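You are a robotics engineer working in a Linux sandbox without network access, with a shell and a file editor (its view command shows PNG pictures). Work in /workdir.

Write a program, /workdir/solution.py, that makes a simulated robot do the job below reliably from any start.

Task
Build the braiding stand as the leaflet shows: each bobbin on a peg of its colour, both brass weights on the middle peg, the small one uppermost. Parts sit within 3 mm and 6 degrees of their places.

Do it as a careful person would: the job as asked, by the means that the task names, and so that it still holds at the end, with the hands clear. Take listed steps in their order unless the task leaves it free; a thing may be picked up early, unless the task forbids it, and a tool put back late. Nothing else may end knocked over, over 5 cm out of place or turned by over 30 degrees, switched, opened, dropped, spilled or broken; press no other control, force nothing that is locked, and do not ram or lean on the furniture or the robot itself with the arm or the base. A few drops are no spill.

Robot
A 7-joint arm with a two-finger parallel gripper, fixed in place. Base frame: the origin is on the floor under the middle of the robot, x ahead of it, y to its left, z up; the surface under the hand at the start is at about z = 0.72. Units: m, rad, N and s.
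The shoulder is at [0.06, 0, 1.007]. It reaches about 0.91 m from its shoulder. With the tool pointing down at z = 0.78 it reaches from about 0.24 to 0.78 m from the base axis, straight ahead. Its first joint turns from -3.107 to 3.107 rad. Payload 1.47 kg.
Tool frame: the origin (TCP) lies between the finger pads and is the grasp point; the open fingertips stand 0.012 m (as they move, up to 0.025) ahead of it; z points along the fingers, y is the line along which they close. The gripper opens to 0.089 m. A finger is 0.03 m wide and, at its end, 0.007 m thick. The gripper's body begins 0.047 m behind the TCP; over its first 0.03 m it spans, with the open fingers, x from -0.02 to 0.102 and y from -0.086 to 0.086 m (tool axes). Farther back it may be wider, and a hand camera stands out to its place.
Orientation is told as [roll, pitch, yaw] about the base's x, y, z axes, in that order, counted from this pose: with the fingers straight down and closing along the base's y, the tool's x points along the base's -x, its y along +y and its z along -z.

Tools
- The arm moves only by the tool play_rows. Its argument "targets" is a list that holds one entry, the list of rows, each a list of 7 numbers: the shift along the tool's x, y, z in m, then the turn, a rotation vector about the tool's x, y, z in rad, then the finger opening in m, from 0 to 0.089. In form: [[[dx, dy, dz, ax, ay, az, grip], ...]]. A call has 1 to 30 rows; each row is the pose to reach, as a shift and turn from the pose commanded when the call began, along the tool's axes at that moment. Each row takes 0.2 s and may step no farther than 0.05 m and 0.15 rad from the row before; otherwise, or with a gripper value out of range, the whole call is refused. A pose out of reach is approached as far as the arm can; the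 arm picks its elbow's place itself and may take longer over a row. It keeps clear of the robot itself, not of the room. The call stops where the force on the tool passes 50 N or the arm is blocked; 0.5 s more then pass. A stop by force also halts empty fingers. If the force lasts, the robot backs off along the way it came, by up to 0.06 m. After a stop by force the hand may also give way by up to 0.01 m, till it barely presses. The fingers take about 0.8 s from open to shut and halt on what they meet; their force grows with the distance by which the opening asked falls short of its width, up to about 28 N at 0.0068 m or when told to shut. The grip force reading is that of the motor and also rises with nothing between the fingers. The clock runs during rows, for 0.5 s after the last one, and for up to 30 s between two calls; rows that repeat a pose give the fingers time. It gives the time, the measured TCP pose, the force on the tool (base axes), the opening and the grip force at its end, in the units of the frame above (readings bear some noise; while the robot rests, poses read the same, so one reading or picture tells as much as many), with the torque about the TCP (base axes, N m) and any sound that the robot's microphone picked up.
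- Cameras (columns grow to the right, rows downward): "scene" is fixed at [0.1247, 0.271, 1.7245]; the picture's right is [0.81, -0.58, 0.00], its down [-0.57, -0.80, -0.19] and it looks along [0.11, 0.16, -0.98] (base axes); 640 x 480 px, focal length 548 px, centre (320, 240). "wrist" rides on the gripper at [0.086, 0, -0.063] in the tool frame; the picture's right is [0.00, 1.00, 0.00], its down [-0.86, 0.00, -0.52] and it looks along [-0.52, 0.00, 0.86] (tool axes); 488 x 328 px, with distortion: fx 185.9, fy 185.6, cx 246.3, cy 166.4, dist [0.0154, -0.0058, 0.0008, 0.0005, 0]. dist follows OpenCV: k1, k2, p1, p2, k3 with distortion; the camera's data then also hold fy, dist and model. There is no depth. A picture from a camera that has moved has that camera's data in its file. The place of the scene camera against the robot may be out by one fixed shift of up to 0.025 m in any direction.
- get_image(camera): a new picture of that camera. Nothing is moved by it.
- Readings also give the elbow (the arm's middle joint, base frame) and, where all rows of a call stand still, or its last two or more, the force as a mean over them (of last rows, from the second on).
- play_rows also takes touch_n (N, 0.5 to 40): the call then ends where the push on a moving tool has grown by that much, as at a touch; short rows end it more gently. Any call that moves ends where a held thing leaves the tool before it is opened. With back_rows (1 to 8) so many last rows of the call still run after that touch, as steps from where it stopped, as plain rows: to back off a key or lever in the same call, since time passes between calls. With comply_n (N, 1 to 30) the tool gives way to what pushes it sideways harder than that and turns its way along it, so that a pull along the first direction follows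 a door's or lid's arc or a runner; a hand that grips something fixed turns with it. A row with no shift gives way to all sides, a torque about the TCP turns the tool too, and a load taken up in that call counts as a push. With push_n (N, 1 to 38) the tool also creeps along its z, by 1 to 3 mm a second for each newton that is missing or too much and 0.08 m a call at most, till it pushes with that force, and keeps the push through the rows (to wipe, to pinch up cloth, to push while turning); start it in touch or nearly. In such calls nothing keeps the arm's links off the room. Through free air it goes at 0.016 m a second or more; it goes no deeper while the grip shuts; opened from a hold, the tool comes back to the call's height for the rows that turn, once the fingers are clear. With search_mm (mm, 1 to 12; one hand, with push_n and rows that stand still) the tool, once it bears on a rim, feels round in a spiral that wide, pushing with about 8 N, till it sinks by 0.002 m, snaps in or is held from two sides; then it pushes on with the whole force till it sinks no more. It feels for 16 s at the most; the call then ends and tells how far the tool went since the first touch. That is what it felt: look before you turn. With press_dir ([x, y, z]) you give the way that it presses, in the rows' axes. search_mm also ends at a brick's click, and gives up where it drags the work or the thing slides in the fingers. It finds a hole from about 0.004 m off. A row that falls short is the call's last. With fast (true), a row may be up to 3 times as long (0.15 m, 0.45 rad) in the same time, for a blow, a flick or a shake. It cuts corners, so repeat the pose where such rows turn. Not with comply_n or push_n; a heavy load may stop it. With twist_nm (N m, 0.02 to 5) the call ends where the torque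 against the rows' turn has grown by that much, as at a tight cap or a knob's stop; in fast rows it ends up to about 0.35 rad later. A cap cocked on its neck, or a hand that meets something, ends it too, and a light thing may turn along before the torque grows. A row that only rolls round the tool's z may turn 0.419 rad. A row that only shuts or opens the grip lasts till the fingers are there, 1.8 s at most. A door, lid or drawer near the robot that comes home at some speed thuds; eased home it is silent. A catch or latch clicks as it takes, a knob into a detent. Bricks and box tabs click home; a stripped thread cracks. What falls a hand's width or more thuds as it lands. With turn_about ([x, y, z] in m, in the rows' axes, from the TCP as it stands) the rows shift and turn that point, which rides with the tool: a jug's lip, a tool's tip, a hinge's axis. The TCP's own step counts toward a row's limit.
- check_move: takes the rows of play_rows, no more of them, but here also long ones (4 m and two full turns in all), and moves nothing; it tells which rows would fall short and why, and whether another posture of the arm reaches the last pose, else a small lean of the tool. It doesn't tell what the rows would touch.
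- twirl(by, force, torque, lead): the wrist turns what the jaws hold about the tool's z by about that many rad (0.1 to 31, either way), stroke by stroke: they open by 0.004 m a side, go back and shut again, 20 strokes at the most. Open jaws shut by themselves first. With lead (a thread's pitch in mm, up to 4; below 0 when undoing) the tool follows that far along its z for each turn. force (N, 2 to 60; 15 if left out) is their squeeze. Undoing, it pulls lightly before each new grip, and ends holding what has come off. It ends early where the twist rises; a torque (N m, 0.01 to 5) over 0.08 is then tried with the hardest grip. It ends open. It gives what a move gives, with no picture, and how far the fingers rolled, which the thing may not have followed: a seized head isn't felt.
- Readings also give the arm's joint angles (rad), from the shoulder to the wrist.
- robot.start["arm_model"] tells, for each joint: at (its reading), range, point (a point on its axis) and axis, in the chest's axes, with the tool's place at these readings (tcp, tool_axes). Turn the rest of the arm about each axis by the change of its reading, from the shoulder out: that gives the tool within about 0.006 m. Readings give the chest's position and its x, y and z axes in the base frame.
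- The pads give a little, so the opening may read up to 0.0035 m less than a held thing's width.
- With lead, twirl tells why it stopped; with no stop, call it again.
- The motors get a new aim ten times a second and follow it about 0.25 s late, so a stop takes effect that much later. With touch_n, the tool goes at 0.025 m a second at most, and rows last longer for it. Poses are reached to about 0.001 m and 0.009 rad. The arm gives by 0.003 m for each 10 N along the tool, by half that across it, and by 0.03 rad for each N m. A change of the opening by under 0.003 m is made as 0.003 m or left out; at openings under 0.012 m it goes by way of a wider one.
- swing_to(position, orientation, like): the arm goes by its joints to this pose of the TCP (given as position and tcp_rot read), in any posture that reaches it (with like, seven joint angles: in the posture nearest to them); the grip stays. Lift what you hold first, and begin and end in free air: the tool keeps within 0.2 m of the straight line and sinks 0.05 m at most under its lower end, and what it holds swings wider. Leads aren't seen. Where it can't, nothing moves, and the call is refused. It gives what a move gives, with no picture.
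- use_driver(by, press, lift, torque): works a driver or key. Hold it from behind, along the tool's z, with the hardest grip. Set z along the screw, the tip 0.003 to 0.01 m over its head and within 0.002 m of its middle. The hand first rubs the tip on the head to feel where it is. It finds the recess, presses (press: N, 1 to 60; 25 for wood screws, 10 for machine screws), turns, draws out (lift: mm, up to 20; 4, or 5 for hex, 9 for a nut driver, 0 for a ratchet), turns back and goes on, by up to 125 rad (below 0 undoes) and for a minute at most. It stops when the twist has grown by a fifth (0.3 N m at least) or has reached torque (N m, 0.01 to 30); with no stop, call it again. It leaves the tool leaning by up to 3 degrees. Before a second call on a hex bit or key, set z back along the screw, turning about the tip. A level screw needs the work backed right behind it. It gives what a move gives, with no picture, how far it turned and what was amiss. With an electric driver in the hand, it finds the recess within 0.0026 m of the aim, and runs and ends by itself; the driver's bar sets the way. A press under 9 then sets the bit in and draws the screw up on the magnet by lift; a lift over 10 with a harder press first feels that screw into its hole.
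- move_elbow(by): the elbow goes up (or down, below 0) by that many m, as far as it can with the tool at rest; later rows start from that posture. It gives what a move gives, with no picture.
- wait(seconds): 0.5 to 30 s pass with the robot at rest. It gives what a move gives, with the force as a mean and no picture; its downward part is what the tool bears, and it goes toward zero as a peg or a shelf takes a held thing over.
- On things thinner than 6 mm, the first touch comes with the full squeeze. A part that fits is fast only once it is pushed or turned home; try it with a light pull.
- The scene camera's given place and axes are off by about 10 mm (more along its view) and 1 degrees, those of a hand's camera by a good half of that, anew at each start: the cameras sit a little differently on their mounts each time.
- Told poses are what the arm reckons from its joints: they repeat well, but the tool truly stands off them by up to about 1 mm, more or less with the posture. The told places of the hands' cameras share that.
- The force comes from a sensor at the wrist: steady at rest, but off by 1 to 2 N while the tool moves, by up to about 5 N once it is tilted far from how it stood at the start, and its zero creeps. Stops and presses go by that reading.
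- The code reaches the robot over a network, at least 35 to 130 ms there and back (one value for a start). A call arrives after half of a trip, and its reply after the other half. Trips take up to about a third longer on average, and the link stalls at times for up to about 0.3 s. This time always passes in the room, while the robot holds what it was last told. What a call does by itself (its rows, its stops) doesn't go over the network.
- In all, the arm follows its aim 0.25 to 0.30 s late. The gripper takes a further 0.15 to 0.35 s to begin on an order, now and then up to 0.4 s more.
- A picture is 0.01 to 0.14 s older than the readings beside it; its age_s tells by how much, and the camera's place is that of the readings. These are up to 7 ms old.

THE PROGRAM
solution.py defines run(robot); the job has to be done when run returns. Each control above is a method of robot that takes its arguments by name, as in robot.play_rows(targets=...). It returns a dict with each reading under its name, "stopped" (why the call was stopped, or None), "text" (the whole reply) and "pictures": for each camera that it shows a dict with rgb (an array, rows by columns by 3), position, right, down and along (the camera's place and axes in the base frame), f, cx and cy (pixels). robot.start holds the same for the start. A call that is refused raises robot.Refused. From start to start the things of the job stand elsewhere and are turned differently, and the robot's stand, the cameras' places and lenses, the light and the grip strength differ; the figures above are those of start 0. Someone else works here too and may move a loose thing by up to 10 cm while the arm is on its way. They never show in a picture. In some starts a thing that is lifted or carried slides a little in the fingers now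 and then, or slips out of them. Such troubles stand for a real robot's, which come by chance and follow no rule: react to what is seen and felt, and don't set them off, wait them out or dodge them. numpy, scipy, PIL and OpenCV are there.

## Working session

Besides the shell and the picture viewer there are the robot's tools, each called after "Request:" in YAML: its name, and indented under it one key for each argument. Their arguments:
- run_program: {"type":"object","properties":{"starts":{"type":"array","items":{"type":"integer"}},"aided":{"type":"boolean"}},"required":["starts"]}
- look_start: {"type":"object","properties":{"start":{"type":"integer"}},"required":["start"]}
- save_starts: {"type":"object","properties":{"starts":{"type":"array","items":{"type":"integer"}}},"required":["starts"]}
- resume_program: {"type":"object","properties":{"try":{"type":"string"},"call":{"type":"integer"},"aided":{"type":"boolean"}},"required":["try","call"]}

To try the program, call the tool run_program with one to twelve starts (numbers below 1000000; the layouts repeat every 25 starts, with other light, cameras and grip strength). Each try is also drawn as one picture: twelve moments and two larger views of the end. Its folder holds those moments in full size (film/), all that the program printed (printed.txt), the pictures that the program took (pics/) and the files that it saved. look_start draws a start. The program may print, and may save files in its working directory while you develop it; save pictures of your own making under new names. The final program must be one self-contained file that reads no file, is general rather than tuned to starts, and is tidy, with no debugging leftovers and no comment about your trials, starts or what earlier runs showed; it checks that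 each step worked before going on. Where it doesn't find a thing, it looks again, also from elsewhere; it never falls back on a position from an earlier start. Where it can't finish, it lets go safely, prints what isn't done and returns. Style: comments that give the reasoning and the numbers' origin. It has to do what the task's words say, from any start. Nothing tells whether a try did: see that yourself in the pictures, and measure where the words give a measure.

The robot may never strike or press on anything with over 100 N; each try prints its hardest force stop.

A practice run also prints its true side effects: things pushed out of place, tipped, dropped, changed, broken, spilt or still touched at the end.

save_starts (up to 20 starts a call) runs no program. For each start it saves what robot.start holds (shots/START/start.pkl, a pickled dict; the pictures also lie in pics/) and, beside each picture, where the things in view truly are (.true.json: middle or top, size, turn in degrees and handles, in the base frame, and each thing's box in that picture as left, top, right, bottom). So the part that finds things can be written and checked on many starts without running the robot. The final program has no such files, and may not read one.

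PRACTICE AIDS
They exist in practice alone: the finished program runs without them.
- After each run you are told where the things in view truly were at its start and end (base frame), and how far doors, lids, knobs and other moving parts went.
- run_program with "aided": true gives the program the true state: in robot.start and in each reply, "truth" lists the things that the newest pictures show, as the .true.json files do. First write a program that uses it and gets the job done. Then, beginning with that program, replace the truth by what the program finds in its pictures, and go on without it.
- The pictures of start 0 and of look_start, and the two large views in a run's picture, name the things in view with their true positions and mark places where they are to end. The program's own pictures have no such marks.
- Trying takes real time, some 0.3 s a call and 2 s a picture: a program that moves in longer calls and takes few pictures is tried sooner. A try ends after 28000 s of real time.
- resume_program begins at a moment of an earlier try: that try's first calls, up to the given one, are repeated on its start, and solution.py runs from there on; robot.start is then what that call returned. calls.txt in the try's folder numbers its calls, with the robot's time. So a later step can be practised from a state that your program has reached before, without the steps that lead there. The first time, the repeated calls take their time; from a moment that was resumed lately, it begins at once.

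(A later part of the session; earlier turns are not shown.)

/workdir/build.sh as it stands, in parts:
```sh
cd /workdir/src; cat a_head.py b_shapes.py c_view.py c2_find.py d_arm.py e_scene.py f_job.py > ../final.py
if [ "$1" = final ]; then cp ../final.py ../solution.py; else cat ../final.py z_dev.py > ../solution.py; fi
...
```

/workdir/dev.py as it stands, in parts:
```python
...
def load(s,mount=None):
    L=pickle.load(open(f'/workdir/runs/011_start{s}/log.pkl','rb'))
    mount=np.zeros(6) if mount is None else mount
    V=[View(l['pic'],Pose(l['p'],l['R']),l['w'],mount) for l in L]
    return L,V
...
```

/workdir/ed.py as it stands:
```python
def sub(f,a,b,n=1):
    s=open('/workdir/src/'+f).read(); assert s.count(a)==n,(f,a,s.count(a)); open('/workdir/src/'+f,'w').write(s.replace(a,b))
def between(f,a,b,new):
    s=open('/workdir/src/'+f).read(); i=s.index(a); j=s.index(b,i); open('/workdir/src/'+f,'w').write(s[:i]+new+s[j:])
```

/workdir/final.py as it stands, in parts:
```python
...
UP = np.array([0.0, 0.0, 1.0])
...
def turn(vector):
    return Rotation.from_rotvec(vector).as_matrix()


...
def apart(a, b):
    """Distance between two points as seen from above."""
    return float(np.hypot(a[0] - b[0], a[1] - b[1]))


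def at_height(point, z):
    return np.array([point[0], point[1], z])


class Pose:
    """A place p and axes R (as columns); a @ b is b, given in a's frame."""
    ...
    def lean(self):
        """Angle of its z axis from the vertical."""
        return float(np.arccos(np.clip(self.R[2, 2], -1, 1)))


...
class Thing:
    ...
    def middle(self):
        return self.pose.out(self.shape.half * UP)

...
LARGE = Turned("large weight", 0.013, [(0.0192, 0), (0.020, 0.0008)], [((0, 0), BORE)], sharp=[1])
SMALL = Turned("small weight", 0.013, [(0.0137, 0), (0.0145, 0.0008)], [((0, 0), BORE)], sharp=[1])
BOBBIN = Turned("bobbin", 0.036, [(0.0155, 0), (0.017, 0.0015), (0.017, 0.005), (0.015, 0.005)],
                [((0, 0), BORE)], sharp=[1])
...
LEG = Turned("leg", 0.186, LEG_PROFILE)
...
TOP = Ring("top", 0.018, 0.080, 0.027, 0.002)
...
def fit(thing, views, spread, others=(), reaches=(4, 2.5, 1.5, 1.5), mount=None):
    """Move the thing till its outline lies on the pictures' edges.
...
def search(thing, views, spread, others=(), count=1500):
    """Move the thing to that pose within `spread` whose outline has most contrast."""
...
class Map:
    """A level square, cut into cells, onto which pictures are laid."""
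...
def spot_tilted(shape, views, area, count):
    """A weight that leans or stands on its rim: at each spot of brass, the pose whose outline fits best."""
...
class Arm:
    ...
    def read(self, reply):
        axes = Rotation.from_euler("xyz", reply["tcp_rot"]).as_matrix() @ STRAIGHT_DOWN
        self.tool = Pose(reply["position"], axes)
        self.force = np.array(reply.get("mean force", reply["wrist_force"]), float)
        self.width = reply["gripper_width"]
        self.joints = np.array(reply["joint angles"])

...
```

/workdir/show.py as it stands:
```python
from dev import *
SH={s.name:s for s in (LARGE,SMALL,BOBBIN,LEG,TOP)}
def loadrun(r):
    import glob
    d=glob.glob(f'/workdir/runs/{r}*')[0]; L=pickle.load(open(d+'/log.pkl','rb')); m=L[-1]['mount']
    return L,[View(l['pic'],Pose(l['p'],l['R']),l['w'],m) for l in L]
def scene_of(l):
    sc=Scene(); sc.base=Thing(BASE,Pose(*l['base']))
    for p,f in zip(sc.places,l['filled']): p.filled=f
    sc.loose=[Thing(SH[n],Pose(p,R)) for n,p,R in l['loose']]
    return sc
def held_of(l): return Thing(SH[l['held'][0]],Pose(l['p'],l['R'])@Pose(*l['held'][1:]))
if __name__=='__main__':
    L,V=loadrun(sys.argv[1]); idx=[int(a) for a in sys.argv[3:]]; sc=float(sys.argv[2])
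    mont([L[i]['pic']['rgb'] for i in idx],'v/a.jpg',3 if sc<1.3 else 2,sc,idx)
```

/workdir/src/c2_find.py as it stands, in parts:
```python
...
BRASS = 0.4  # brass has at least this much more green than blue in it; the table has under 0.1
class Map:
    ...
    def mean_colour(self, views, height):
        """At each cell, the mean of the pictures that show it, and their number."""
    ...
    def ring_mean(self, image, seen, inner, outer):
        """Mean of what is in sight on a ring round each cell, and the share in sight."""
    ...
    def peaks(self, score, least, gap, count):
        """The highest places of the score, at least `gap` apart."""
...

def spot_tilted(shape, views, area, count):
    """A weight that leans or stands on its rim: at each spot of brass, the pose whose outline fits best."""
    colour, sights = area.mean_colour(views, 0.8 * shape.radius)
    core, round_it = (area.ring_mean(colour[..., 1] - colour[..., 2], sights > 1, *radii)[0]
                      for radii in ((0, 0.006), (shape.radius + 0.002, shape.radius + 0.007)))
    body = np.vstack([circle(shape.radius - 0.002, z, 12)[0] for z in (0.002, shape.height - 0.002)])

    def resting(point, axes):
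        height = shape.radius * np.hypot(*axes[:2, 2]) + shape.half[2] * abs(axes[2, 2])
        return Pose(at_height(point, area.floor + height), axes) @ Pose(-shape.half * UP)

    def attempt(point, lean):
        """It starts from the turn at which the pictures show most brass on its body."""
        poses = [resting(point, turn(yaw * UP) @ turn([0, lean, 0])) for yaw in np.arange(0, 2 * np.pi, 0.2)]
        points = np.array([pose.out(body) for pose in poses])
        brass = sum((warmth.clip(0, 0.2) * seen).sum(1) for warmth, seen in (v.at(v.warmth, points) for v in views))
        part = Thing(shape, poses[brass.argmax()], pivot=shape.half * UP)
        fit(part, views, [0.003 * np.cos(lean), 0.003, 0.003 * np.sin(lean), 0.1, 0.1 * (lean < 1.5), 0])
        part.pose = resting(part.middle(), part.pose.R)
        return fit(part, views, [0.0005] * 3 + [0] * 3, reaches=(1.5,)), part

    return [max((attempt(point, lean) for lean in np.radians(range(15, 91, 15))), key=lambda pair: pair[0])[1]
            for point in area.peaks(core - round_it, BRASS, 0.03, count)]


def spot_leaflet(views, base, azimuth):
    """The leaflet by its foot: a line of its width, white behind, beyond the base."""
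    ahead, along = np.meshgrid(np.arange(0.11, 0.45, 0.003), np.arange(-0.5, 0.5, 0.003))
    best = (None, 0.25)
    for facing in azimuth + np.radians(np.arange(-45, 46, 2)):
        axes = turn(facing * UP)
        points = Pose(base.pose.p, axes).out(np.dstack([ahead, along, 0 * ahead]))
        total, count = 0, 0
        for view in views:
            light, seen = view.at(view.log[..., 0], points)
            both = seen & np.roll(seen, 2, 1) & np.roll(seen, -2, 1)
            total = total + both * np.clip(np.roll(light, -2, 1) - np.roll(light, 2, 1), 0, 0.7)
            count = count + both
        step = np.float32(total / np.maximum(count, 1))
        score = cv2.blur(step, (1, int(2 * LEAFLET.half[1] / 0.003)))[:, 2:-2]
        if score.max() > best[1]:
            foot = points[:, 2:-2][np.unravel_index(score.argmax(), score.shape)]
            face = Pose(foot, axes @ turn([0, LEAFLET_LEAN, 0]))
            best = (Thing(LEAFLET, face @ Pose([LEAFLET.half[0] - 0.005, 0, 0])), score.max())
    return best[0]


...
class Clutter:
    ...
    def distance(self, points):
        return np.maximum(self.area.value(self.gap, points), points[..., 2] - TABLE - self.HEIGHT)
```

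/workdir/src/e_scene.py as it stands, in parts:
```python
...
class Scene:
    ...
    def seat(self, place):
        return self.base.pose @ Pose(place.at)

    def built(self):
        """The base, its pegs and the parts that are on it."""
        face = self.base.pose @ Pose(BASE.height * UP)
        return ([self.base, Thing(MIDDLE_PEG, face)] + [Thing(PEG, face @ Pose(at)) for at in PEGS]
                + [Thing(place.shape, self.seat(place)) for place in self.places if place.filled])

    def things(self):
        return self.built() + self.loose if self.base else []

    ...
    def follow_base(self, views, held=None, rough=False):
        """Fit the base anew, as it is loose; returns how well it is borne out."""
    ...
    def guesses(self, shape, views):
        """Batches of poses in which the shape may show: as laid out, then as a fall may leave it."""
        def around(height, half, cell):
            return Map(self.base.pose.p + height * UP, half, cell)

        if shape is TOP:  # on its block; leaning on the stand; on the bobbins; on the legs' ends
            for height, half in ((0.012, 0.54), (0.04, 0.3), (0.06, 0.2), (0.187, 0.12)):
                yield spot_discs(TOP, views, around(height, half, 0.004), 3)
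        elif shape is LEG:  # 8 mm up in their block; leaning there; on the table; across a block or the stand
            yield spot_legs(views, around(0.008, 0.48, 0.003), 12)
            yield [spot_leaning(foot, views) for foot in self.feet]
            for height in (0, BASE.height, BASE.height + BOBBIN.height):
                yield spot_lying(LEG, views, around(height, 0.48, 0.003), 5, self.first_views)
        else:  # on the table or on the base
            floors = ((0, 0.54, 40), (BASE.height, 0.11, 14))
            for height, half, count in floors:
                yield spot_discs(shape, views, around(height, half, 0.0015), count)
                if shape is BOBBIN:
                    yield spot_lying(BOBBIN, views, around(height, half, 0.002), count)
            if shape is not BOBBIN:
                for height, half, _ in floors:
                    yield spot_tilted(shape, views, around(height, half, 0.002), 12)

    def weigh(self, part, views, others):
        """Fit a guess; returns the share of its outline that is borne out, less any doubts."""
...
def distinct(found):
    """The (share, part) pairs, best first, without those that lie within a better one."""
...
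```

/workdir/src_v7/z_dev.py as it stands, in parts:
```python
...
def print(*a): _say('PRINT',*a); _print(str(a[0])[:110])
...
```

```bash
cd /workdir && cat > t63.py <<'E'
from show import *
import glob
for d in sorted(glob.glob(f'runs/{sys.argv[1]}_*')):
    L=pickle.load(open(d+'/log.pkl','rb')); print('==',d[-7:])
    txt=open(d+'/dev.txt').read().split('\n'); pic=0
    for ln in txt:
        if ' PIC ' in ln: pic=int(ln.split()[3])
        if 'PRINT' in ln or '==== PICK' in ln: print('  ',pic,ln[7:90])
        if 'STOCK' in ln:
            w=[(t['name'][:5],np.round(t['centre'],3).tolist(),t['tilt']) for l in L[max(0,pic-2):pic+1] for t in (l['truth'] or []) if 'weight' in t['name']]
            w={x[0]:x for x in w}
            import re
            print('  ',pic,'STOCK',re.findall(r"\('(?:lar|sma)[^)]*\)",ln),'TRUE',list(w.values()))
E
python t63.py 037
```

```text
== _start1
   9 STOCK ["('lar', 0.194, 0.311)", "('sma', 0.489, 0.097)"] TRUE [('large', [0.194, 0.31, 0.726], 0), ('small', [0.489, 0.097, 0.726], 0)]
   9 ==== PICK large weight [194.1, 311.2, 720.0] r 0.34
   11 PRINT INJECT large weight rim cost 30.2
   11 PRINT Looking again: INJECTED
   20 STOCK ["('lar', 0.124, 0.341)", "('sma', 0.489, 0.097)"] TRUE [('large', [0.124, 0.341, 0.726], 180), ('small', [0.489, 0.097, 0.726], 0)]
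   20 ==== PICK large weight [124.0, 341.2, 720.0] r 0.35
   25 ==== PICK small weight [488.7, 97.3, 720.0] r 0.44
   27 PRINT INJECT small weight rim cost 29.4
   27 PRINT Looking again: INJECTED
   36 STOCK ["('smaL', 0.122, 0.346, 0.735)"] TRUE []
   36 ==== PICK small weight [125.0, 339.8, 734.6] r 0.35
   37 ==== PICK small weight [190.2, 304.6, 734.5] r 0.33
   38 ==== PICK small weight [193.4, 310.3, 720.0] r 0.34
   43 PRINT The stand is built.
== _start2
   9 STOCK ["('lar', 0.316, 0.068)", "('sma', 0.328, -0.144)"] TRUE [('large', [0.316, 0.067, 0.726], 0), ('small', [0.329, -0.144, 0.726], 0)]
   9 ==== PICK large weight [315.5, 67.5, 720.0] r 0.26
   11 PRINT INJECT large weight edge cost 0.3
   11 PRINT Looking again: INJECTED
   20 STOCK ["('larL', 0.414, 0.094, 0.739)", "('sma', 0.328, -0.144)"] TRUE [('large', [0.414, 0.095, 0.739], 47), ('small', [0.329, -0.144, 0.726], 0)]
   20 ==== PICK large weight [414.1, 89.5, 734.7] r 0.37
   21 ==== PICK large weight [315.5, 67.4, 720.0] r 0.26
   23 PRINT Looking again: stopped in row 4: the held thing left the tool
   32 STOCK ["('lar', 0.32, 0.074)", "('sma', 0.328, -0.144)"] TRUE [('large', [0.321, 0.073, 0.726], 0), ('small', [0.329, -0.144, 0.726], 0)]
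   32 ==== PICK large weight [320.2, 73.8, 720.0] r 0.27
   37 ==== PICK small weight [328.3, -144.1, 720.0] r 0.3
   39 PRINT INJECT small weight peg cost 0.2
   39 PRINT Looking again: INJECTED
   48 STOCK ["('sma', 0.517, 0.009)"] TRUE [('large', [0.48, -0.017, 0.75], 0), ('small', [0.517, 0.008, 0.75], 180)]
   48 ==== PICK small weight [517.1, 8.7, 744.0] r 0.46
   53 PRINT The stand is built.
== _start3
   9 STOCK ["('lar', 0.334, 0.011)", "('sma', 0.364, -0.078)"] TRUE [('large', [0.333, 0.011, 0.726], 0), ('small', [0.363, -0.078, 0.726], 0)]
   9 ==== PICK large weight [334.0, 11.5, 720.0] r 0.27
   11 PRINT INJECT large weight peg cost 0.1
   11 PRINT Looking again: INJECTED
   20 STOCK ["('sma', 0.364, -0.078)"] TRUE [('large', [0.555, 0.031, 0.763], 47), ('small', [0.363, -0.078, 0.726], 0)]
   23 STOCK ["('sma', 0.364, -0.078)"] TRUE [('large', [0.555, 0.031, 0.763], 47), ('small', [0.363, -0.078, 0.726], 0)]
   27 STOCK ["('sma', 0.364, -0.078)"] TRUE [('large', [0.555, 0.031, 0.763], 47), ('small', [0.363, -0.078, 0.726], 0)]
   27 PRINT Looking again: no large weight is in sight
   36 STOCK ["('sma', 0.364, -0.077)"] TRUE [('large', [0.555, 0.031, 0.763], 47), ('small', [0.363, -0.078, 0.726], 0)]
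   39 STOCK ["('sma', 0.364, -0.077)"] TRUE [('large', [0.555, 0.031, 0.763], 47), ('small', [0.363, -0.078, 0.726], 0)]
   43 STOCK ["('sma', 0.364, -0.077)"] TRUE [('large', [0.555, 0.031, 0.763], 47), ('small', [0.363, -0.078, 0.726], 0)]
   43 PRINT Looking again: no large weight is in sight
   52 STOCK ["('larL', 0.556, 0.031, 0.763)", "('sma', 0.364, -0.078)"] TRUE [('large', [0.555, 0.031, 0.763], 47), ('small', [0.363, -0.078, 0.726], 0)]
   52 ==== PICK large weight [559.1, 27.3, 759.1] r 0.5
   53 PRINT Looking again: the fingers met something beside the large weight
   62 STOCK ["('sma', 0.364, -0.078)"] TRUE [('large', [0.555, 0.031, 0.763], 47), ('small', [0.363, -0.078, 0.726], 0)]
   65 STOCK ["('lar', 0.558, 0.03)", "('sma', 0.364, -0.078)"] TRUE [('large', [0.555, 0.031, 0.763], 47), ('small', [0.363, -0.078, 0.726], 0)]
   65 ==== PICK large weight [559.3, 29.1, 751.7] r 0.5
   70 ==== PICK small weight [364.2, -77.7, 720.0] r 0.31
   72 PRINT INJECT small weight edge cost 8.3
   72 PRINT Looking again: INJECTED
   81 STOCK ["('smaL', 0.594, -0.013, 0.734)"] TRUE [('large', [0.52, 0.088, 0.777], 30), ('small', [0.593, -0.013, 0.735], 90)]
   81 ==== PICK small weight [592.4, -7.1, 734.5] r 0.53
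   82 ==== PICK small weight [331.9, 16.4, 734.5] r 0.27
   83 ==== PICK small weight [334.1, 10.3, 720.0] r 0.27
   88 PRINT The stand is built.
== _start4
   9 STOCK ["('lar', 0.164, 0.402)", "('sma', 0.211, 0.347)"] TRUE [('large', [0.164, 0.401, 0.726], 0), ('small', [0.211, 0.347, 0.726], 0)]
   9 ==== PICK large weight [163.5, 402.1, 720.0] r 0.42
   11 PRINT INJECT large weight edge cost 0.4
   11 PRINT Looking again: INJECTED
   20 STOCK ["('larL', 0.479, 0.376, 0.739)", "('sma', 0.211, 0.347)"] TRUE [('large', [0.478, 0.376, 0.739], 48), ('small', [0.211, 0.347, 0.726], 0)]
   20 ==== PICK large weight [475.6, 379.2, 734.6] r 0.56
   21 ==== PICK large weight [163.4, 400.9, 720.0] r 0.41
   26 ==== PICK small weight [211.1, 347.2, 720.0] r 0.38
   28 PRINT INJECT small weight rim cost 29.9
   28 PRINT Looking again: INJECTED
   37 STOCK [] TRUE [('large', [0.356, 0.42, 0.75], 0), ('small', [-0.715, 1.203, 0.015], 90)]
   40 STOCK [] TRUE [('large', [0.356, 0.42, 0.75], 0), ('small', [-0.715, 1.203, 0.015], 90)]
   44 STOCK [] TRUE [('large', [0.356, 0.42, 0.75], 0), ('small', [-0.715, 1.203, 0.015], 90)]
   44 PRINT Looking again: no small weight is in sight
   53 STOCK [] TRUE [('large', [0.356, 0.42, 0.75], 0), ('small', [-0.715, 1.203, 0.015], 90)]
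   56 STOCK [] TRUE [('large', [0.356, 0.42, 0.75], 0), ('small', [-0.715, 1.203, 0.015], 90)]
   60 STOCK [] TRUE [('large', [0.356, 0.42, 0.75], 0), ('small', [-0.715, 1.203, 0.015], 90)]
   60 PRINT Looking again: no small weight is in sight
   69 STOCK [] TRUE [('large', [0.356, 0.42, 0.75], 0), ('small', [-0.715, 1.203, 0.015], 90)]
   72 STOCK [] TRUE [('large', [0.356, 0.42, 0.75], 0), ('small', [-0.715, 1.203, 0.015], 90)]
   76 STOCK [] TRUE [('large', [0.356, 0.42, 0.75], 0), ('small', [-0.715, 1.203, 0.015], 90)]
   76 PRINT Looking again: no small weight is in sight
   85 STOCK [] TRUE [('large', [0.356, 0.42, 0.75], 0), ('small', [-0.715, 1.203, 0.015], 90)]
   88 STOCK [] TRUE [('large', [0.356, 0.42, 0.75], 0), ('small', [-0.715, 1.203, 0.015], 90)]
   92 STOCK [] TRUE [('large', [0.356, 0.42, 0.75], 0), ('small', [-0.715, 1.203, 0.015], 90)]
   92 PRINT Looking again: no small weight is in sight
   101 STOCK [] TRUE [('large', [0.356, 0.42, 0.75], 0), ('small', [-0.715, 1.203, 0.015], 90)]
   104 STOCK [] TRUE [('large', [0.356, 0.42, 0.75], 0), ('small', [-0.715, 1.203, 0.015], 90)]
   108 STOCK [] TRUE [('large', [0.356, 0.42, 0.75], 0), ('small', [-0.715, 1.203, 0.015], 90)]
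   108 PRINT Looking again: no small weight is in sight
   108 PRINT Not fitted: 1 x small weight, 8 x bobbin, 4 x leg, 1 x top
== _start5
   9 STOCK ["('lar', 0.187, 0.313)", "('sma', 0.265, 0.19)"] TRUE [('large', [0.187, 0.313, 0.726], 0), ('small', [0.265, 0.19, 0.726], 0)]
   9 ==== PICK large weight [186.7, 312.7, 720.0] r 0.34
   11 PRINT Looking again: the large weight is not where it was
   20 STOCK ["('lar', 0.161, 0.389)", "('sma', 0.264, 0.189)"] TRUE [('large', [0.162, 0.389, 0.726], 0), ('small', [0.265, 0.19, 0.726], 0)]
   20 ==== PICK large weight [161.3, 389.1, 720.0] r 0.4
   22 PRINT INJECT large weight edge cost 0.4
   22 PRINT Looking again: INJECTED
   31 STOCK ["('larL', 0.488, 0.408, 0.74)", "('sma', 0.264, 0.19)"] TRUE [('large', [0.488, 0.408, 0.74], 55), ('small', [0.265, 0.19, 0.726], 0)]
   31 ==== PICK large weight [483.4, 410.9, 736.4] r 0.59
   32 ==== PICK large weight [161.5, 388.7, 720.0] r 0.4
   37 ==== PICK small weight [264.3, 190.0, 720.0] r 0.28
   39 PRINT INJECT small weight peg cost 0.2
   39 PRINT Looking again: INJECTED
   48 STOCK ["('sma', 0.364, 0.46)"] TRUE [('large', [0.359, 0.414, 0.75], 0), ('small', [0.364, 0.459, 0.75], 180)]
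   48 ==== PICK small weight [364.1, 459.5, 744.0] r 0.55
   53 PRINT The stand is built.
== _start6
   9 STOCK ["('lar', 0.414, 0.155)", "('sma', 0.251, 0.375)"] TRUE [('large', [0.413, 0.155, 0.726], 0), ('small', [0.251, 0.375, 0.726], 0)]
   9 ==== PICK large weight [413.8, 154.8, 720.0] r 0.39
   11 PRINT INJECT large weight rim cost 28.0
   11 PRINT Looking again: INJECTED
   20 STOCK ["('lar', 0.461, 0.138)", "('sma', 0.251, 0.375)"] TRUE [('large', [0.46, 0.138, 0.726], 0), ('small', [0.251, 0.375, 0.726], 0)]
   20 ==== PICK large weight [460.9, 137.8, 720.0] r 0.42
   25 ==== PICK small weight [250.8, 375.3, 720.0] r 0.42
   27 PRINT INJECT small weight rim cost 28.5
   27 PRINT Looking again: INJECTED
   36 STOCK ["('smaL', 0.264, 0.41, 0.734)"] TRUE [('large', [0.419, 0.436, 0.75], 0), ('small', [0.263, 0.41, 0.735], 90)]
   36 ==== PICK small weight [268.2, 414.8, 734.1] r 0.46
   37 ==== PICK small weight [409.2, 159.9, 734.5] r 0.38
   38 ==== PICK small weight [251.2, 374.6, 720.0] r 0.42
   43 PRINT The stand is built.
== _start7
   10 STOCK ["('lar', 0.336, 0.28)", "('sma', 0.465, 0.044)"] TRUE [('large', [0.336, 0.279, 0.726], 0), ('small', [0.466, 0.044, 0.726], 0)]
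   10 ==== PICK large weight [335.7, 279.6, 720.0] r 0.39
   12 PRINT INJECT large weight peg cost 0.1
   12 PRINT Looking again: INJECTED
   21 STOCK ["('larL', 0.577, 0.169, 0.763)", "('sma', 0.465, 0.044)"] TRUE [('large', [0.578, 0.169, 0.763], 46), ('small', [0.466, 0.044, 0.726], 0)]
   21 ==== PICK large weight [581.9, 167.5, 758.2] r 0.55
   22 PRINT Looking again: the fingers met something beside the large weight
   31 STOCK ["('larL', 0.577, 0.169, 0.763)", "('sma', 0.465, 0.044)"] TRUE [('large', [0.578, 0.169, 0.763], 46), ('small', [0.466, 0.044, 0.726], 0)]
   31 ==== PICK large weight [582.0, 167.6, 758.4] r 0.55
   32 ==== PICK large weight [334.6, 279.0, 720.0] r 0.39
   37 ==== PICK small weight [465.0, 44.3, 720.0] r 0.41
   39 PRINT INJECT small weight edge cost 1.0
   39 PRINT Looking again: INJECTED
   48 STOCK ["('smaL', 0.584, 0.074, 0.734)"] TRUE [('large', [0.513, 0.191, 0.75], 0), ('small', [0.584, 0.074, 0.735], 90)]
   48 ==== PICK small weight [582.9, 80.3, 734.1] r 0.53
   49 ==== PICK small weight [334.6, 279.0, 720.0] r 0.39
   54 PRINT The stand is built.
== _start8
   9 STOCK ["('lar', 0.222, 0.285)", "('sma', 0.434, 0.094)"] TRUE [('large', [0.222, 0.285, 0.726], 0), ('small', [0.434, 0.095, 0.726], 0)]
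   9 ==== PICK large weight [221.6, 285.0, 720.0] r 0.33
   11 PRINT INJECT large weight rim cost 33.6
   11 PRINT Looking again: INJECTED
   20 STOCK ["('lar', 0.297, 0.268)", "('sma', 0.434, 0.094)"] TRUE [('large', [0.296, 0.268, 0.726], 180), ('small', [0.434, 0.095, 0.726], 0)]
   20 ==== PICK large weight [296.6, 267.8, 720.0] r 0.36
   21 PRINT Looking again: the fingers met something beside the large weight
   30 STOCK ["('lar', 0.297, 0.268)", "('sma', 0.434, 0.094)"] TRUE [('large', [0.296, 0.268, 0.726], 180), ('small', [0.434, 0.095, 0.726], 0)]
   30 ==== PICK large weight [296.6, 267.9, 720.0] r 0.36
   31 PRINT Looking again: the fingers met something beside the large weight
   40 STOCK ["('lar', 0.296, 0.268)", "('sma', 0.434, 0.094)"] TRUE [('large', [0.296, 0.268, 0.726], 180), ('small', [0.434, 0.095, 0.726], 0)]
   40 ==== PICK large weight [296.5, 267.9, 720.0] r 0.36
   45 ==== PICK small weight [434.3, 93.7, 720.0] r 0.39
   47 PRINT INJECT small weight edge cost 1.0
   47 PRINT Looking again: INJECTED
   56 STOCK ["('smaL', 0.302, 0.447, 0.734)"] TRUE [('large', [0.377, 0.361, 0.75], 180), ('small', [0.302, 0.448, 0.735], 90)]
   56 ==== PICK small weight [305.8, 442.1, 734.5] r 0.51
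   57 ==== PICK small weight [432.9, 95.1, 720.0] r 0.38
   62 PRINT The stand is built.
```

```bash
cd /workdir && awk '/PIC 65/,/PIC 71/' runs/037_start3/dev.txt | grep -v "attempt" | cut -c1-190; python show.py 037_start3 1.2 66 67 68 69 70 79
```

```text
 556.0 #171 PIC 65 look<view_from<survey
 556.0 STOCK [('top', 0.283, 0.334), ('leg', 0.5, 0.254), ('leg', 0.56, 0.253), ('leg', 0.501, 0.322), ('leg', 0.562, 0.321), ('bob', 0.406, -0.258), ('bob', 0.316, 0.083), ('bob', 0.37, -0.
 556.0 ==== PICK large weight [559.3, 29.1, 751.7] r 0.5
 593.2 #172 30 travel<pick [553.9, 25.0, 948.1] F [-0.1, 0.1, -0.6] w 58.0 q [0.1, 0.0, -0.2, 2.1, 0.5, 1.0, -2.3]  
 594.6 #173 4 travel<pick [553.7, 25.1, 836.8] F [-0.2, 0.4, -0.6] w 58.0 q [0.1, 0.2, -0.2, 2.2, 0.6, 0.7, -2.4]  
 594.6 #174 PIC 66 look<follow<pick
 594.6      fit large weight locate 0.53 moved [-0.9, 0.1, -0.3] turn [-0.0, 0.0, -0.0]
 595.5 #175 1 reach<pick [552.2, 27.8, 832.2] F [-0.1, 0.0, -0.3] w 58.0 q6 0.70  
 598.1 #176 6 shift<pick [552.2, 27.6, 781.3] F [0.1, 0.0, -0.4] w 58.0 q6 0.61  
 598.1 #177 PIC 67 look<follow<pick
 598.1      fit large weight locate 0.58 moved [0.7, -0.5, 0.3] turn [-0.0, 0.0, -0.0]
 598.9 #178 1 reach<pick [554.1, 23.4, 782.0] F [-0.4, 0.4, -0.1] w 58.0 q6 0.62  
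 600.9 #179 1 set_grip<pick [554.1, 23.7, 783.2] F [-0.6, 0.8, 1.2] w 39.5 q6 0.62  
 602.3 #180 4 shift<pick [553.9, 23.6, 827.9] F [0.0, 0.1, -1.6] w 39.5 q6 0.71  
 608.9 #181 30 travel<put [510.5, 95.5, 893.7] F [0.1, 0.8, -1.3] w 39.5 q [-0.4, -0.1, 0.8, 2.5, -0.8, 0.6, 1.6]  
 610.1 #182 3 travel<put [511.3, 95.2, 822.6] F [-0.6, 0.0, -1.4] w 39.5 q [-0.4, 0.2, 0.7, 2.4, -1.2, 0.6, 2.0]  
 610.1 #183 PIC 68 look<measure<line_up<put
 610.1      true held - believed [0.7, -1.1, 3.0] tilt 30 large counterweight
 610.1      held change [1.2, -0.2, -3.0] [0.0, 0.0, -0.0]
 610.1      fit base follow_base 1.0 moved [-0.6, -0.6, -0.0] turn [-0.0, 0.0, -0.4]
 611.5 #184 3 reach<line_up<put [509.8, 95.8, 811.0] F [-0.3, 0.4, -1.4] w 39.5 q6 0.60  
 611.5 #185 PIC 69 look<measure<line_up<put
 611.5      true held - believed [0.3, 0.2, 6.6] tilt 30 large counterweight
 611.5      held change [-0.1, 0.4, -0.1] [0.0, 0.0, 0.0]
 611.5      fit base follow_base 1.0 moved [0.4, 0.4, 0.0] turn [-0.0, -0.0, 0.0]
 612.9 #186 3 reach<line_up<put [510.0, 96.0, 811.9] F [-0.5, 0.3, -1.2] w 39.5 q6 0.61  
 612.9   == PRESS seat [519.0, 89.1, 744.0] tilt 0.54 twist -0.87
 615.1 #187 20 shift<press_home<put [510.3, 95.7, 801.0] F [-0.5, 0.4, -1.5] w 38.7 q6 0.62 STOP stopped in row 9: the force on the tool changed by as much as was aske 
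 616.6 #188 4 shift<press_home<put [510.3, 95.8, 800.6] F [0.3, -0.1, 1.4] w 38.7 q6 0.63  
 617.6 #189 2 shift<press_home<put [509.9, 95.7, 800.9] F [-0.1, 0.2, -1.4] w 38.7 q6 0.62  
 619.0 #190 15 shift<press_home<put [511.4, 95.6, 799.7] F [1.3, 0.5, 0.0] w 38.7 q6 0.63 STOP stopped in row 4: the force on the tool changed by as much as was aske 
 620.4 #191 4 shift<press_home<put [511.1, 95.6, 799.7] F [1.1, -0.8, 4.0] w 38.7 q6 0.63  
 621.4 #192 2 shift<press_home<put [510.8, 95.1, 799.9] F [0.5, 0.1, 1.0] w 38.7 q6 0.63  
 622.7 #193 14 shift<press_home<put [510.9, 94.7, 798.8] F [0.5, -0.8, -1.0] w 38.7 q6 0.63 STOP stopped in row 4: the force on the tool changed by as much as was aske 
 624.1 #194 4 shift<press_home<put [511.5, 95.3, 798.8] F [-0.2, -1.9, 2.0] w 38.7 q6 0.63  
 625.1 #195 2 shift<press_home<put [510.6, 95.4, 799.8] F [1.1, -0.1, -0.9] w 38.7 q6 0.62  
 626.8 #196 14 shift<press_home<put [511.8, 94.5, 794.0] F [0.1, 0.2, 0.5] w 38.7 q6 0.63 STOP stopped in row 6: the force on the tool changed by as much as was aske 
 628.2 #197 4 shift<press_home<put [511.9, 94.4, 794.0] F [1.2, 0.4, 3.6] w 38.7 q6 0.62  
 629.2 #198 2 shift<press_home<put [511.9, 94.3, 794.1] F [3.1, 1.2, 0.0] w 38.7 q6 0.62  
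 630.3 #199 11 shift<press_home<put [511.9, 94.4, 794.1] F [0.5, 0.3, 1.1] w 38.7 q6 0.62 STOP stopped in row 3: the force on the tool changed by as much as was aske 
 630.3   == HOME True large weight calls 13 off [1.7, -1.4, 17.8]
 631.5 #200 1 set_grip<release<put [511.4, 94.4, 793.7] F [-0.2, 0.7, 0.3] w 50.5 q6 0.62  
 633.3 #201 6 shift<release<put [511.2, 94.9, 843.9] F [-0.1, 0.7, -0.5] w 50.5 q6 0.59  
 633.3 #202 PIC 70 look<put
 633.3      fit base follow_base 0.99 moved [-0.9, 0.3, 0.0] turn [-0.0, -0.0, -0.7]
 633.3      fit large weight sits 0.48 moved [-0.7, -2.1, 0.0] turn [0.0, 0.0, 0.0]
 633.3 ==== PICK small weight [364.2, -77.7, 720.0] r 0.31
 636.8 #203 14 travel<pick [362.6, -72.3, 805.1] F [-0.5, 0.1, 0.0] w 47.3 q [-0.6, -0.3, 0.5, 2.9, -0.6, 0.4, 1.7]  
 636.8 #204 PIC 71 look<follow<pick
```

View /workdir/v/a.jpg

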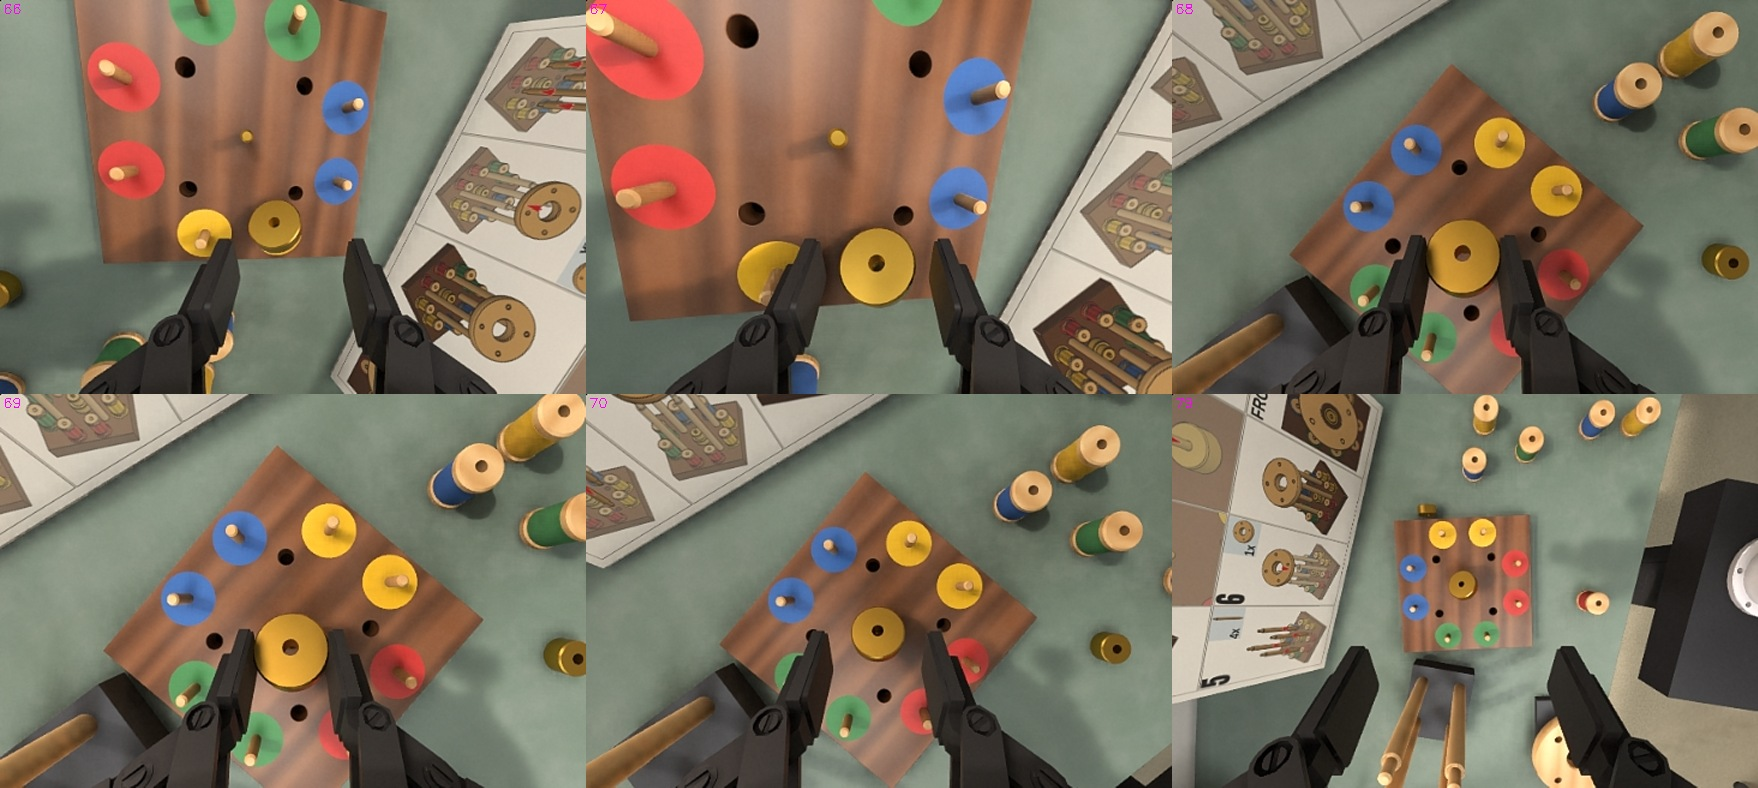

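```bash
cd /workdir && cat > t64.py <<'E'
import glob,re,numpy as np,collections
R=collections.defaultdict(list)
for d in sorted(glob.glob('runs/0[23]*/dev.txt')):
    if int(d[5:8])<22: continue
    last=None
    for ln in open(d):
        m=re.search(r'HOME (\w+) (.*) calls (\d+) off \[(.*)\]',ln)
        if m: last=(m[1]=='True',m[2],float(m[4].split(',')[2]))
        m=re.search(r'fit (.*) sits ([\d.]+)',ln)
        if m and last and last[0]: R[last[1]].append((last[2],float(m[2]),d[5:-8])); last=None
for k,v in R.items():
    s=np.array([x[1] for x in v]); print(k,len(v),'share pct',np.percentile(s,[0,2,10,50]).round(2),'bound:',[(x[0],x[1],x[2]) for x in v if x[0]>1.5][:25])
E
python t64.py; cat > t65.py <<'E'
from show import *
L,V=loadrun('037_start3'); sc=scene_of(L[70]); p=sc.places[0]
def sh(vs):
    t=Thing(LARGE,sc.seat(p)); s=fit(t,vs,[.002,.002,0,0,0,0],sc.built()); return round(s,2),round(1e3*np.linalg.norm(t.pose.p-sc.seat(p).p),1)
print([sh([V[i]]) for i in range(70,82)], sh(V[73:82]))
print([sh([V[70],V[i]]) for i in range(71,82)])
for i in (72,73,74,75,76,77,78,79,80,81):
    pass
W=V[73:82]; sc.first_views=V[1:10]
L,V=loadrun('037_start3'); sc=scene_of(L[20]); sc.first_views=V[1:10]
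for a,b in ((12,21),(12,24),(12,28),(44,53),(54,63),(54,66)):
    G=spot_tilted(LARGE,V[a:b],Map(sc.base.pose.p+.024*UP,.11,.002),12)+spot_tilted(LARGE,V[a:b],Map(sc.base.pose.p,.54,.002),12)
    print(a,b,[(t.middle().round(3).tolist(),round(t.pose.lean(),2),round(sc.weigh(t,V[a:b],sc.built()),2)) for t in G if apart(t.middle(),[.555,.031])<.025])
E
python t65.py
```

```text
leg 197 share pct [0.28 0.62 0.73 0.82] bound: [(2.7, 0.83, '023_start3'), (2.1, 0.62, '024_start79'), (2.1, 0.85, '025_start68'), (2.6, 0.79, '025_start74'), (1.8, 0.76, '025_start81'), (6.0, 0.69, '025_start82'), (2.4, 0.78, '025_start83'), (1.6, 0.29, '027_start88'), (1.9, 0.88, '027_start90'), (2.1, 0.87, '028_start95'), (1.7, 0.86, '034_start116')]
top 47 share pct [0.77 0.78 0.81 0.84] bound: [(1.9, 0.8, '023_start20'), (1.8, 0.84, '023_start23'), (1.8, 0.82, '023_start33'), (1.9, 0.8, '024_start65'), (2.5, 0.86, '024_start70'), (1.9, 0.84, '024_start76'), (1.6, 0.79, '024_start79'), (1.8, 0.82, '025_start82'), (1.6, 0.87, '025_start83'), (2.1, 0.83, '027_start84'), (2.3, 0.84, '027_start90'), (1.6, 0.86, '027_start91'), (1.9, 0.84, '028_start95'), (1.6, 0.84, '034_start115'), (1.7, 0.78, '034_start117'), (1.7, 0.84, '034_start118'), (1.6, 0.85, '034_start120')]
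large weight 59 share pct [0.34 0.43 0.48 0.57] bound: [(20.1, 0.49, '024_start74'), (20.5, 0.61, '025_start81'), (20.8, 0.49, '027_start84'), (17.8, 0.48, '037_start3')]
small weight 58 share pct [0.42 0.44 0.5  0.58] bound: [(7.0, 0.57, '023_start23'), (6.6, 0.57, '034_start120'), (3.9, 0.64, '034_start122'), (5.5, 0.58, '034_start123'), (6.5, 0.5, '037_start3')]
bobbin 400 share pct [0.48 0.58 0.62 0.75] bound: [(1.6, 0.75, '023_start16'), (1.7, 0.68, '023_start33'), (1.9, 0.83, '023_start33'), (1.6, 0.65, '024_start65'), (1.6, 0.66, '024_start70'), (2.0, 0.84, '025_start81'), (1.6, 0.7, '027_start90'), (2.0, 0.66, '028_start94'), (1.6, 0.71, '028_start95'), (1.6, 0.71, '034_start115'), (1.6, 0.74, '034_start118'), (1.6, 0.69, '034_start123')]
[(0.43, np.float64(1.0)), (0.12, np.float64(2.1)), (0.0, np.float64(0.0)), (0.22, np.float64(1.5)), (0.95, np.float64(4.0)), (0.21, np.float64(1.0)), (0.0, np.float64(0.0)), (0.42, np.float64(6.8)), (0.0, np.float64(0.0)), (0.92, np.float64(3.9)), (0.69, np.float64(4.8)), (0.69, np.float64(7.7))] (0.35, np.float64(2.9))
[(0.31, np.float64(2.3)), (0.43, np.float64(1.0)), (0.32, np.float64(1.2)), (0.42, np.float64(1.7)), (0.27, np.float64(1.1)), (0.43, np.float64(1.0)), (0.44, np.float64(2.5)), (0.43, np.float64(1.0)), (0.48, np.float64(2.4)), (0.45, np.float64(2.5)), (0.39, np.float64(1.8))]
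12 21 [([0.567, 0.012, 0.763], 1.23, 0.32), ([0.557, 0.029, 0.757], 0.3, 0.5), ([0.565, 0.017, 0.733], 0.21, 0.8), ([0.555, 0.026, 0.734], 0.34, 0.39)]
12 24 [([0.567, 0.012, 0.763], 1.24, 0.31), ([0.557, 0.029, 0.755], 0.18, 0.0), ([0.565, 0.016, 0.73], 0.13, 0.0)]
12 28 [([0.567, 0.012, 0.763], 1.22, 0.3), ([0.557, 0.03, 0.758], 0.31, 0.5)]
44 53 [([0.566, 0.011, 0.764], 1.22, 0.31), ([0.556, 0.031, 0.763], 0.82, 0.78), ([0.567, 0.018, 0.737], 0.55, 0.36), ([0.552, 0.027, 0.742], 1.09, 0.36)]
54 63 [([0.567, 0.01, 0.764], 1.33, 0.34), ([0.552, 0.036, 0.76], 0.44, 0.38), ([0.566, 0.017, 0.734], 0.23, 0.85), ([0.554, 0.029, 0.742], 1.01, 0.35)]
54 66 [([0.565, 0.01, 0.763], 1.3, 0.29), ([0.556, 0.03, 0.753], 0.1, 0.0), ([0.566, 0.017, 0.733], 0.18, 0.77)]
```

```bash
cd /workdir && cat > e1.py <<'E'
from ed import *
between('c2_find.py','def spot_tilted(','def spot_leaflet(','''def spot_brass(shape, views, area, count):
    """Places where pictures agree on brass at the height of a tilted weight's middle."""
    colour, sights = area.mean_colour(views, 0.8 * shape.radius)
    core, round_it = (area.ring_mean(colour[..., 1] - colour[..., 2], sights > 1, *radii)[0]
                      for radii in ((0, 0.006), (shape.radius + 0.002, shape.radius + 0.007)))
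    return area.peaks(core - round_it, BRASS, 0.03, count)


def spot_tilted(shape, floor, views):
    """The best pose for a weight that leans or stands on its rim, over that point of the floor."""
    def attempt(lean, yaw):
        part = Thing(shape, Pose(floor, turn(yaw * UP) @ turn([0, lean, 0])), pivot=shape.half * UP)
        middle = floor
        for shift, spin, reaches in ((0.004, 0.2, (6, 4, 2.5)), (0.001, 0.05, (2, 1.5))):
            axis = part.pose.R[:, 2]  # its lower rim rests on the floor
            height = shape.radius * np.hypot(*axis[:2]) + shape.half[2] * abs(axis[2])
            part.pose.p = at_height(middle, floor[2] + height) - shape.half[2] * axis
            share = fit(part, views, [shift * np.cos(lean), shift, shift * np.sin(lean), spin, spin, 0], (), reaches)
            middle = part.middle()
        return share, part

    starts = itertools.product(np.radians([25, 50, 90]), np.radians(range(0, 360, 45)))
    return max((attempt(*start) for start in starts), key=lambda pair: pair[0])[1]


''')
sub('e_scene.py','''                    yield spot_tilted(shape, views, around(height, half, 0.002), 12)''','''                    spots = spot_brass(shape, views, around(height, half, 0.002), 12)
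                    yield [spot_tilted(shape, spot, views) for spot in spots
                           if all(thing.distance(spot + 0.01 * UP) > 0 for thing in self.things())]''')
E
python e1.py; cat > t66.py <<'E'
from show import *
cases=[(1,36,SMALL,[.122,.346,.735],90),(2,20,LARGE,[.414,.095,.739],47),(3,20,LARGE,[.555,.031,.763],47),(3,36,LARGE,[.555,.031,.763],47),(3,62,LARGE,[.555,.031,.763],47),(3,81,SMALL,[.593,-.013,.735],90),(4,20,LARGE,[.478,.376,.739],48),(5,31,LARGE,[.488,.408,.74],55),(6,36,SMALL,[.263,.41,.735],90),(7,21,LARGE,[.578,.169,.763],46),(7,48,SMALL,[.584,.074,.735],90),(8,56,SMALL,[.302,.448,.735],90),(4,37,SMALL,[0,0,0],0)]
for s,i,shape,c,tilt in cases[int(sys.argv[1])::2]:
    L,V=loadrun(f'037_start{s}'); k=[j for j in range(14) if 'survey' in L[j]['tag'] and 'find_base' not in L[j]['tag']]
    sc=scene_of(L[i]); sc.first_views=[V[j] for j in k]; W=V[i-8:i+1]; sc.follow_base(W)
    sc.loose=[t for t in sc.loose if t.shape in (BOBBIN,LEG,TOP)]
    t0=time.time(); out=[]
    for b in sc.guesses(shape,W):
        for t in b:
            if all(o.distance(t.middle())>.003 for o in sc.things()): out.append((sc.weigh(t,W,sc.things()),t))
    out=distinct(out)
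    print(s,i,shape.name,tilt,round(time.time()-t0),[(round(w,2),((t.middle()-c)*1e3).round().tolist(),round(np.degrees(t.pose.lean()))) for w,t in out[:3]])
E
python t66.py 0 > o0.txt & python t66.py 1; wait; cat o0.txt
```

```text
2 20 large weight 47 14 [(0.76, [-0.0, -1.0, 0.0], 46), (0.38, [-90.0, -238.0, 2.0], 96), (0.29, [227.0, -194.0, -12.0], 0)]
3 36 large weight 47 14 [(0.77, [1.0, 0.0, 1.0], 49), (0.32, [-193.0, -115.0, -36.0], 0), (0.3, [151.0, -123.0, -36.0], 0)]
3 81 small weight 90 12 [(0.76, [1.0, -0.0, -0.0], 91), (0.39, [-83.0, 11.0, 24.0], 75), (0.34, [-38.0, 40.0, 24.0], 98)]
5 31 large weight 55 15 [(0.7, [0.0, 0.0, -0.0], 56), (0.39, [-217.0, -215.0, -0.0], 43), (0.37, [398.0, 122.0, -13.0], 0)]
7 21 large weight 46 11 [(0.73, [-1.0, -0.0, -1.0], 43), (0.34, [-212.0, -364.0, -36.0], 0), (0.29, [-130.0, -513.0, -28.0], 39)]
8 56 small weight 90 13 [(0.7, [0.0, -1.0, -0.0], 90), (0.38, [-188.0, 314.0, -8.0], 0), (0.36, [416.0, -532.0, -8.0], 0)]
1 36 small weight 90 13 [(0.68, [-1.0, 2.0, -0.0], 99), (0.39, [25.0, 381.0, -8.0], 0), (0.35, [591.0, -421.0, -8.0], 0)]
3 20 large weight 47 14 [(0.8, [1.0, 0.0, 1.0], 49), (0.31, [-193.0, -115.0, -36.0], 0), (0.29, [151.0, -123.0, -36.0], 0)]
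3 62 large weight 47 15 [(0.78, [1.0, 0.0, 0.0], 49), (0.31, [-188.0, -111.0, -26.0], 48), (0.29, [153.0, -107.0, -36.0], 0)]
4 20 large weight 48 13 [(0.72, [1.0, -1.0, -0.0], 49), (0.34, [-269.0, -37.0, -12.0], 0), (0.33, [-307.0, 444.0, -12.0], 0)]
6 36 small weight 90 8 [(0.76, [1.0, -0.0, -0.0], 87), (0.36, [486.0, -450.0, -8.0], 0), (0.35, [528.0, -492.0, -8.0], 0)]
7 48 small weight 90 12 [(0.73, [-0.0, 0.0, -0.0], 90), (0.34, [-85.0, 35.0, 24.0], 88), (0.3, [-28.0, 37.0, 24.0], 66)]
4 37 small weight 0 10 [(0.33, [376.0, 345.0, 759.0], 96), (0.3, [421.0, 385.0, 762.0], 49), (0.29, [754.0, -48.0, 727.0], 0)]
```

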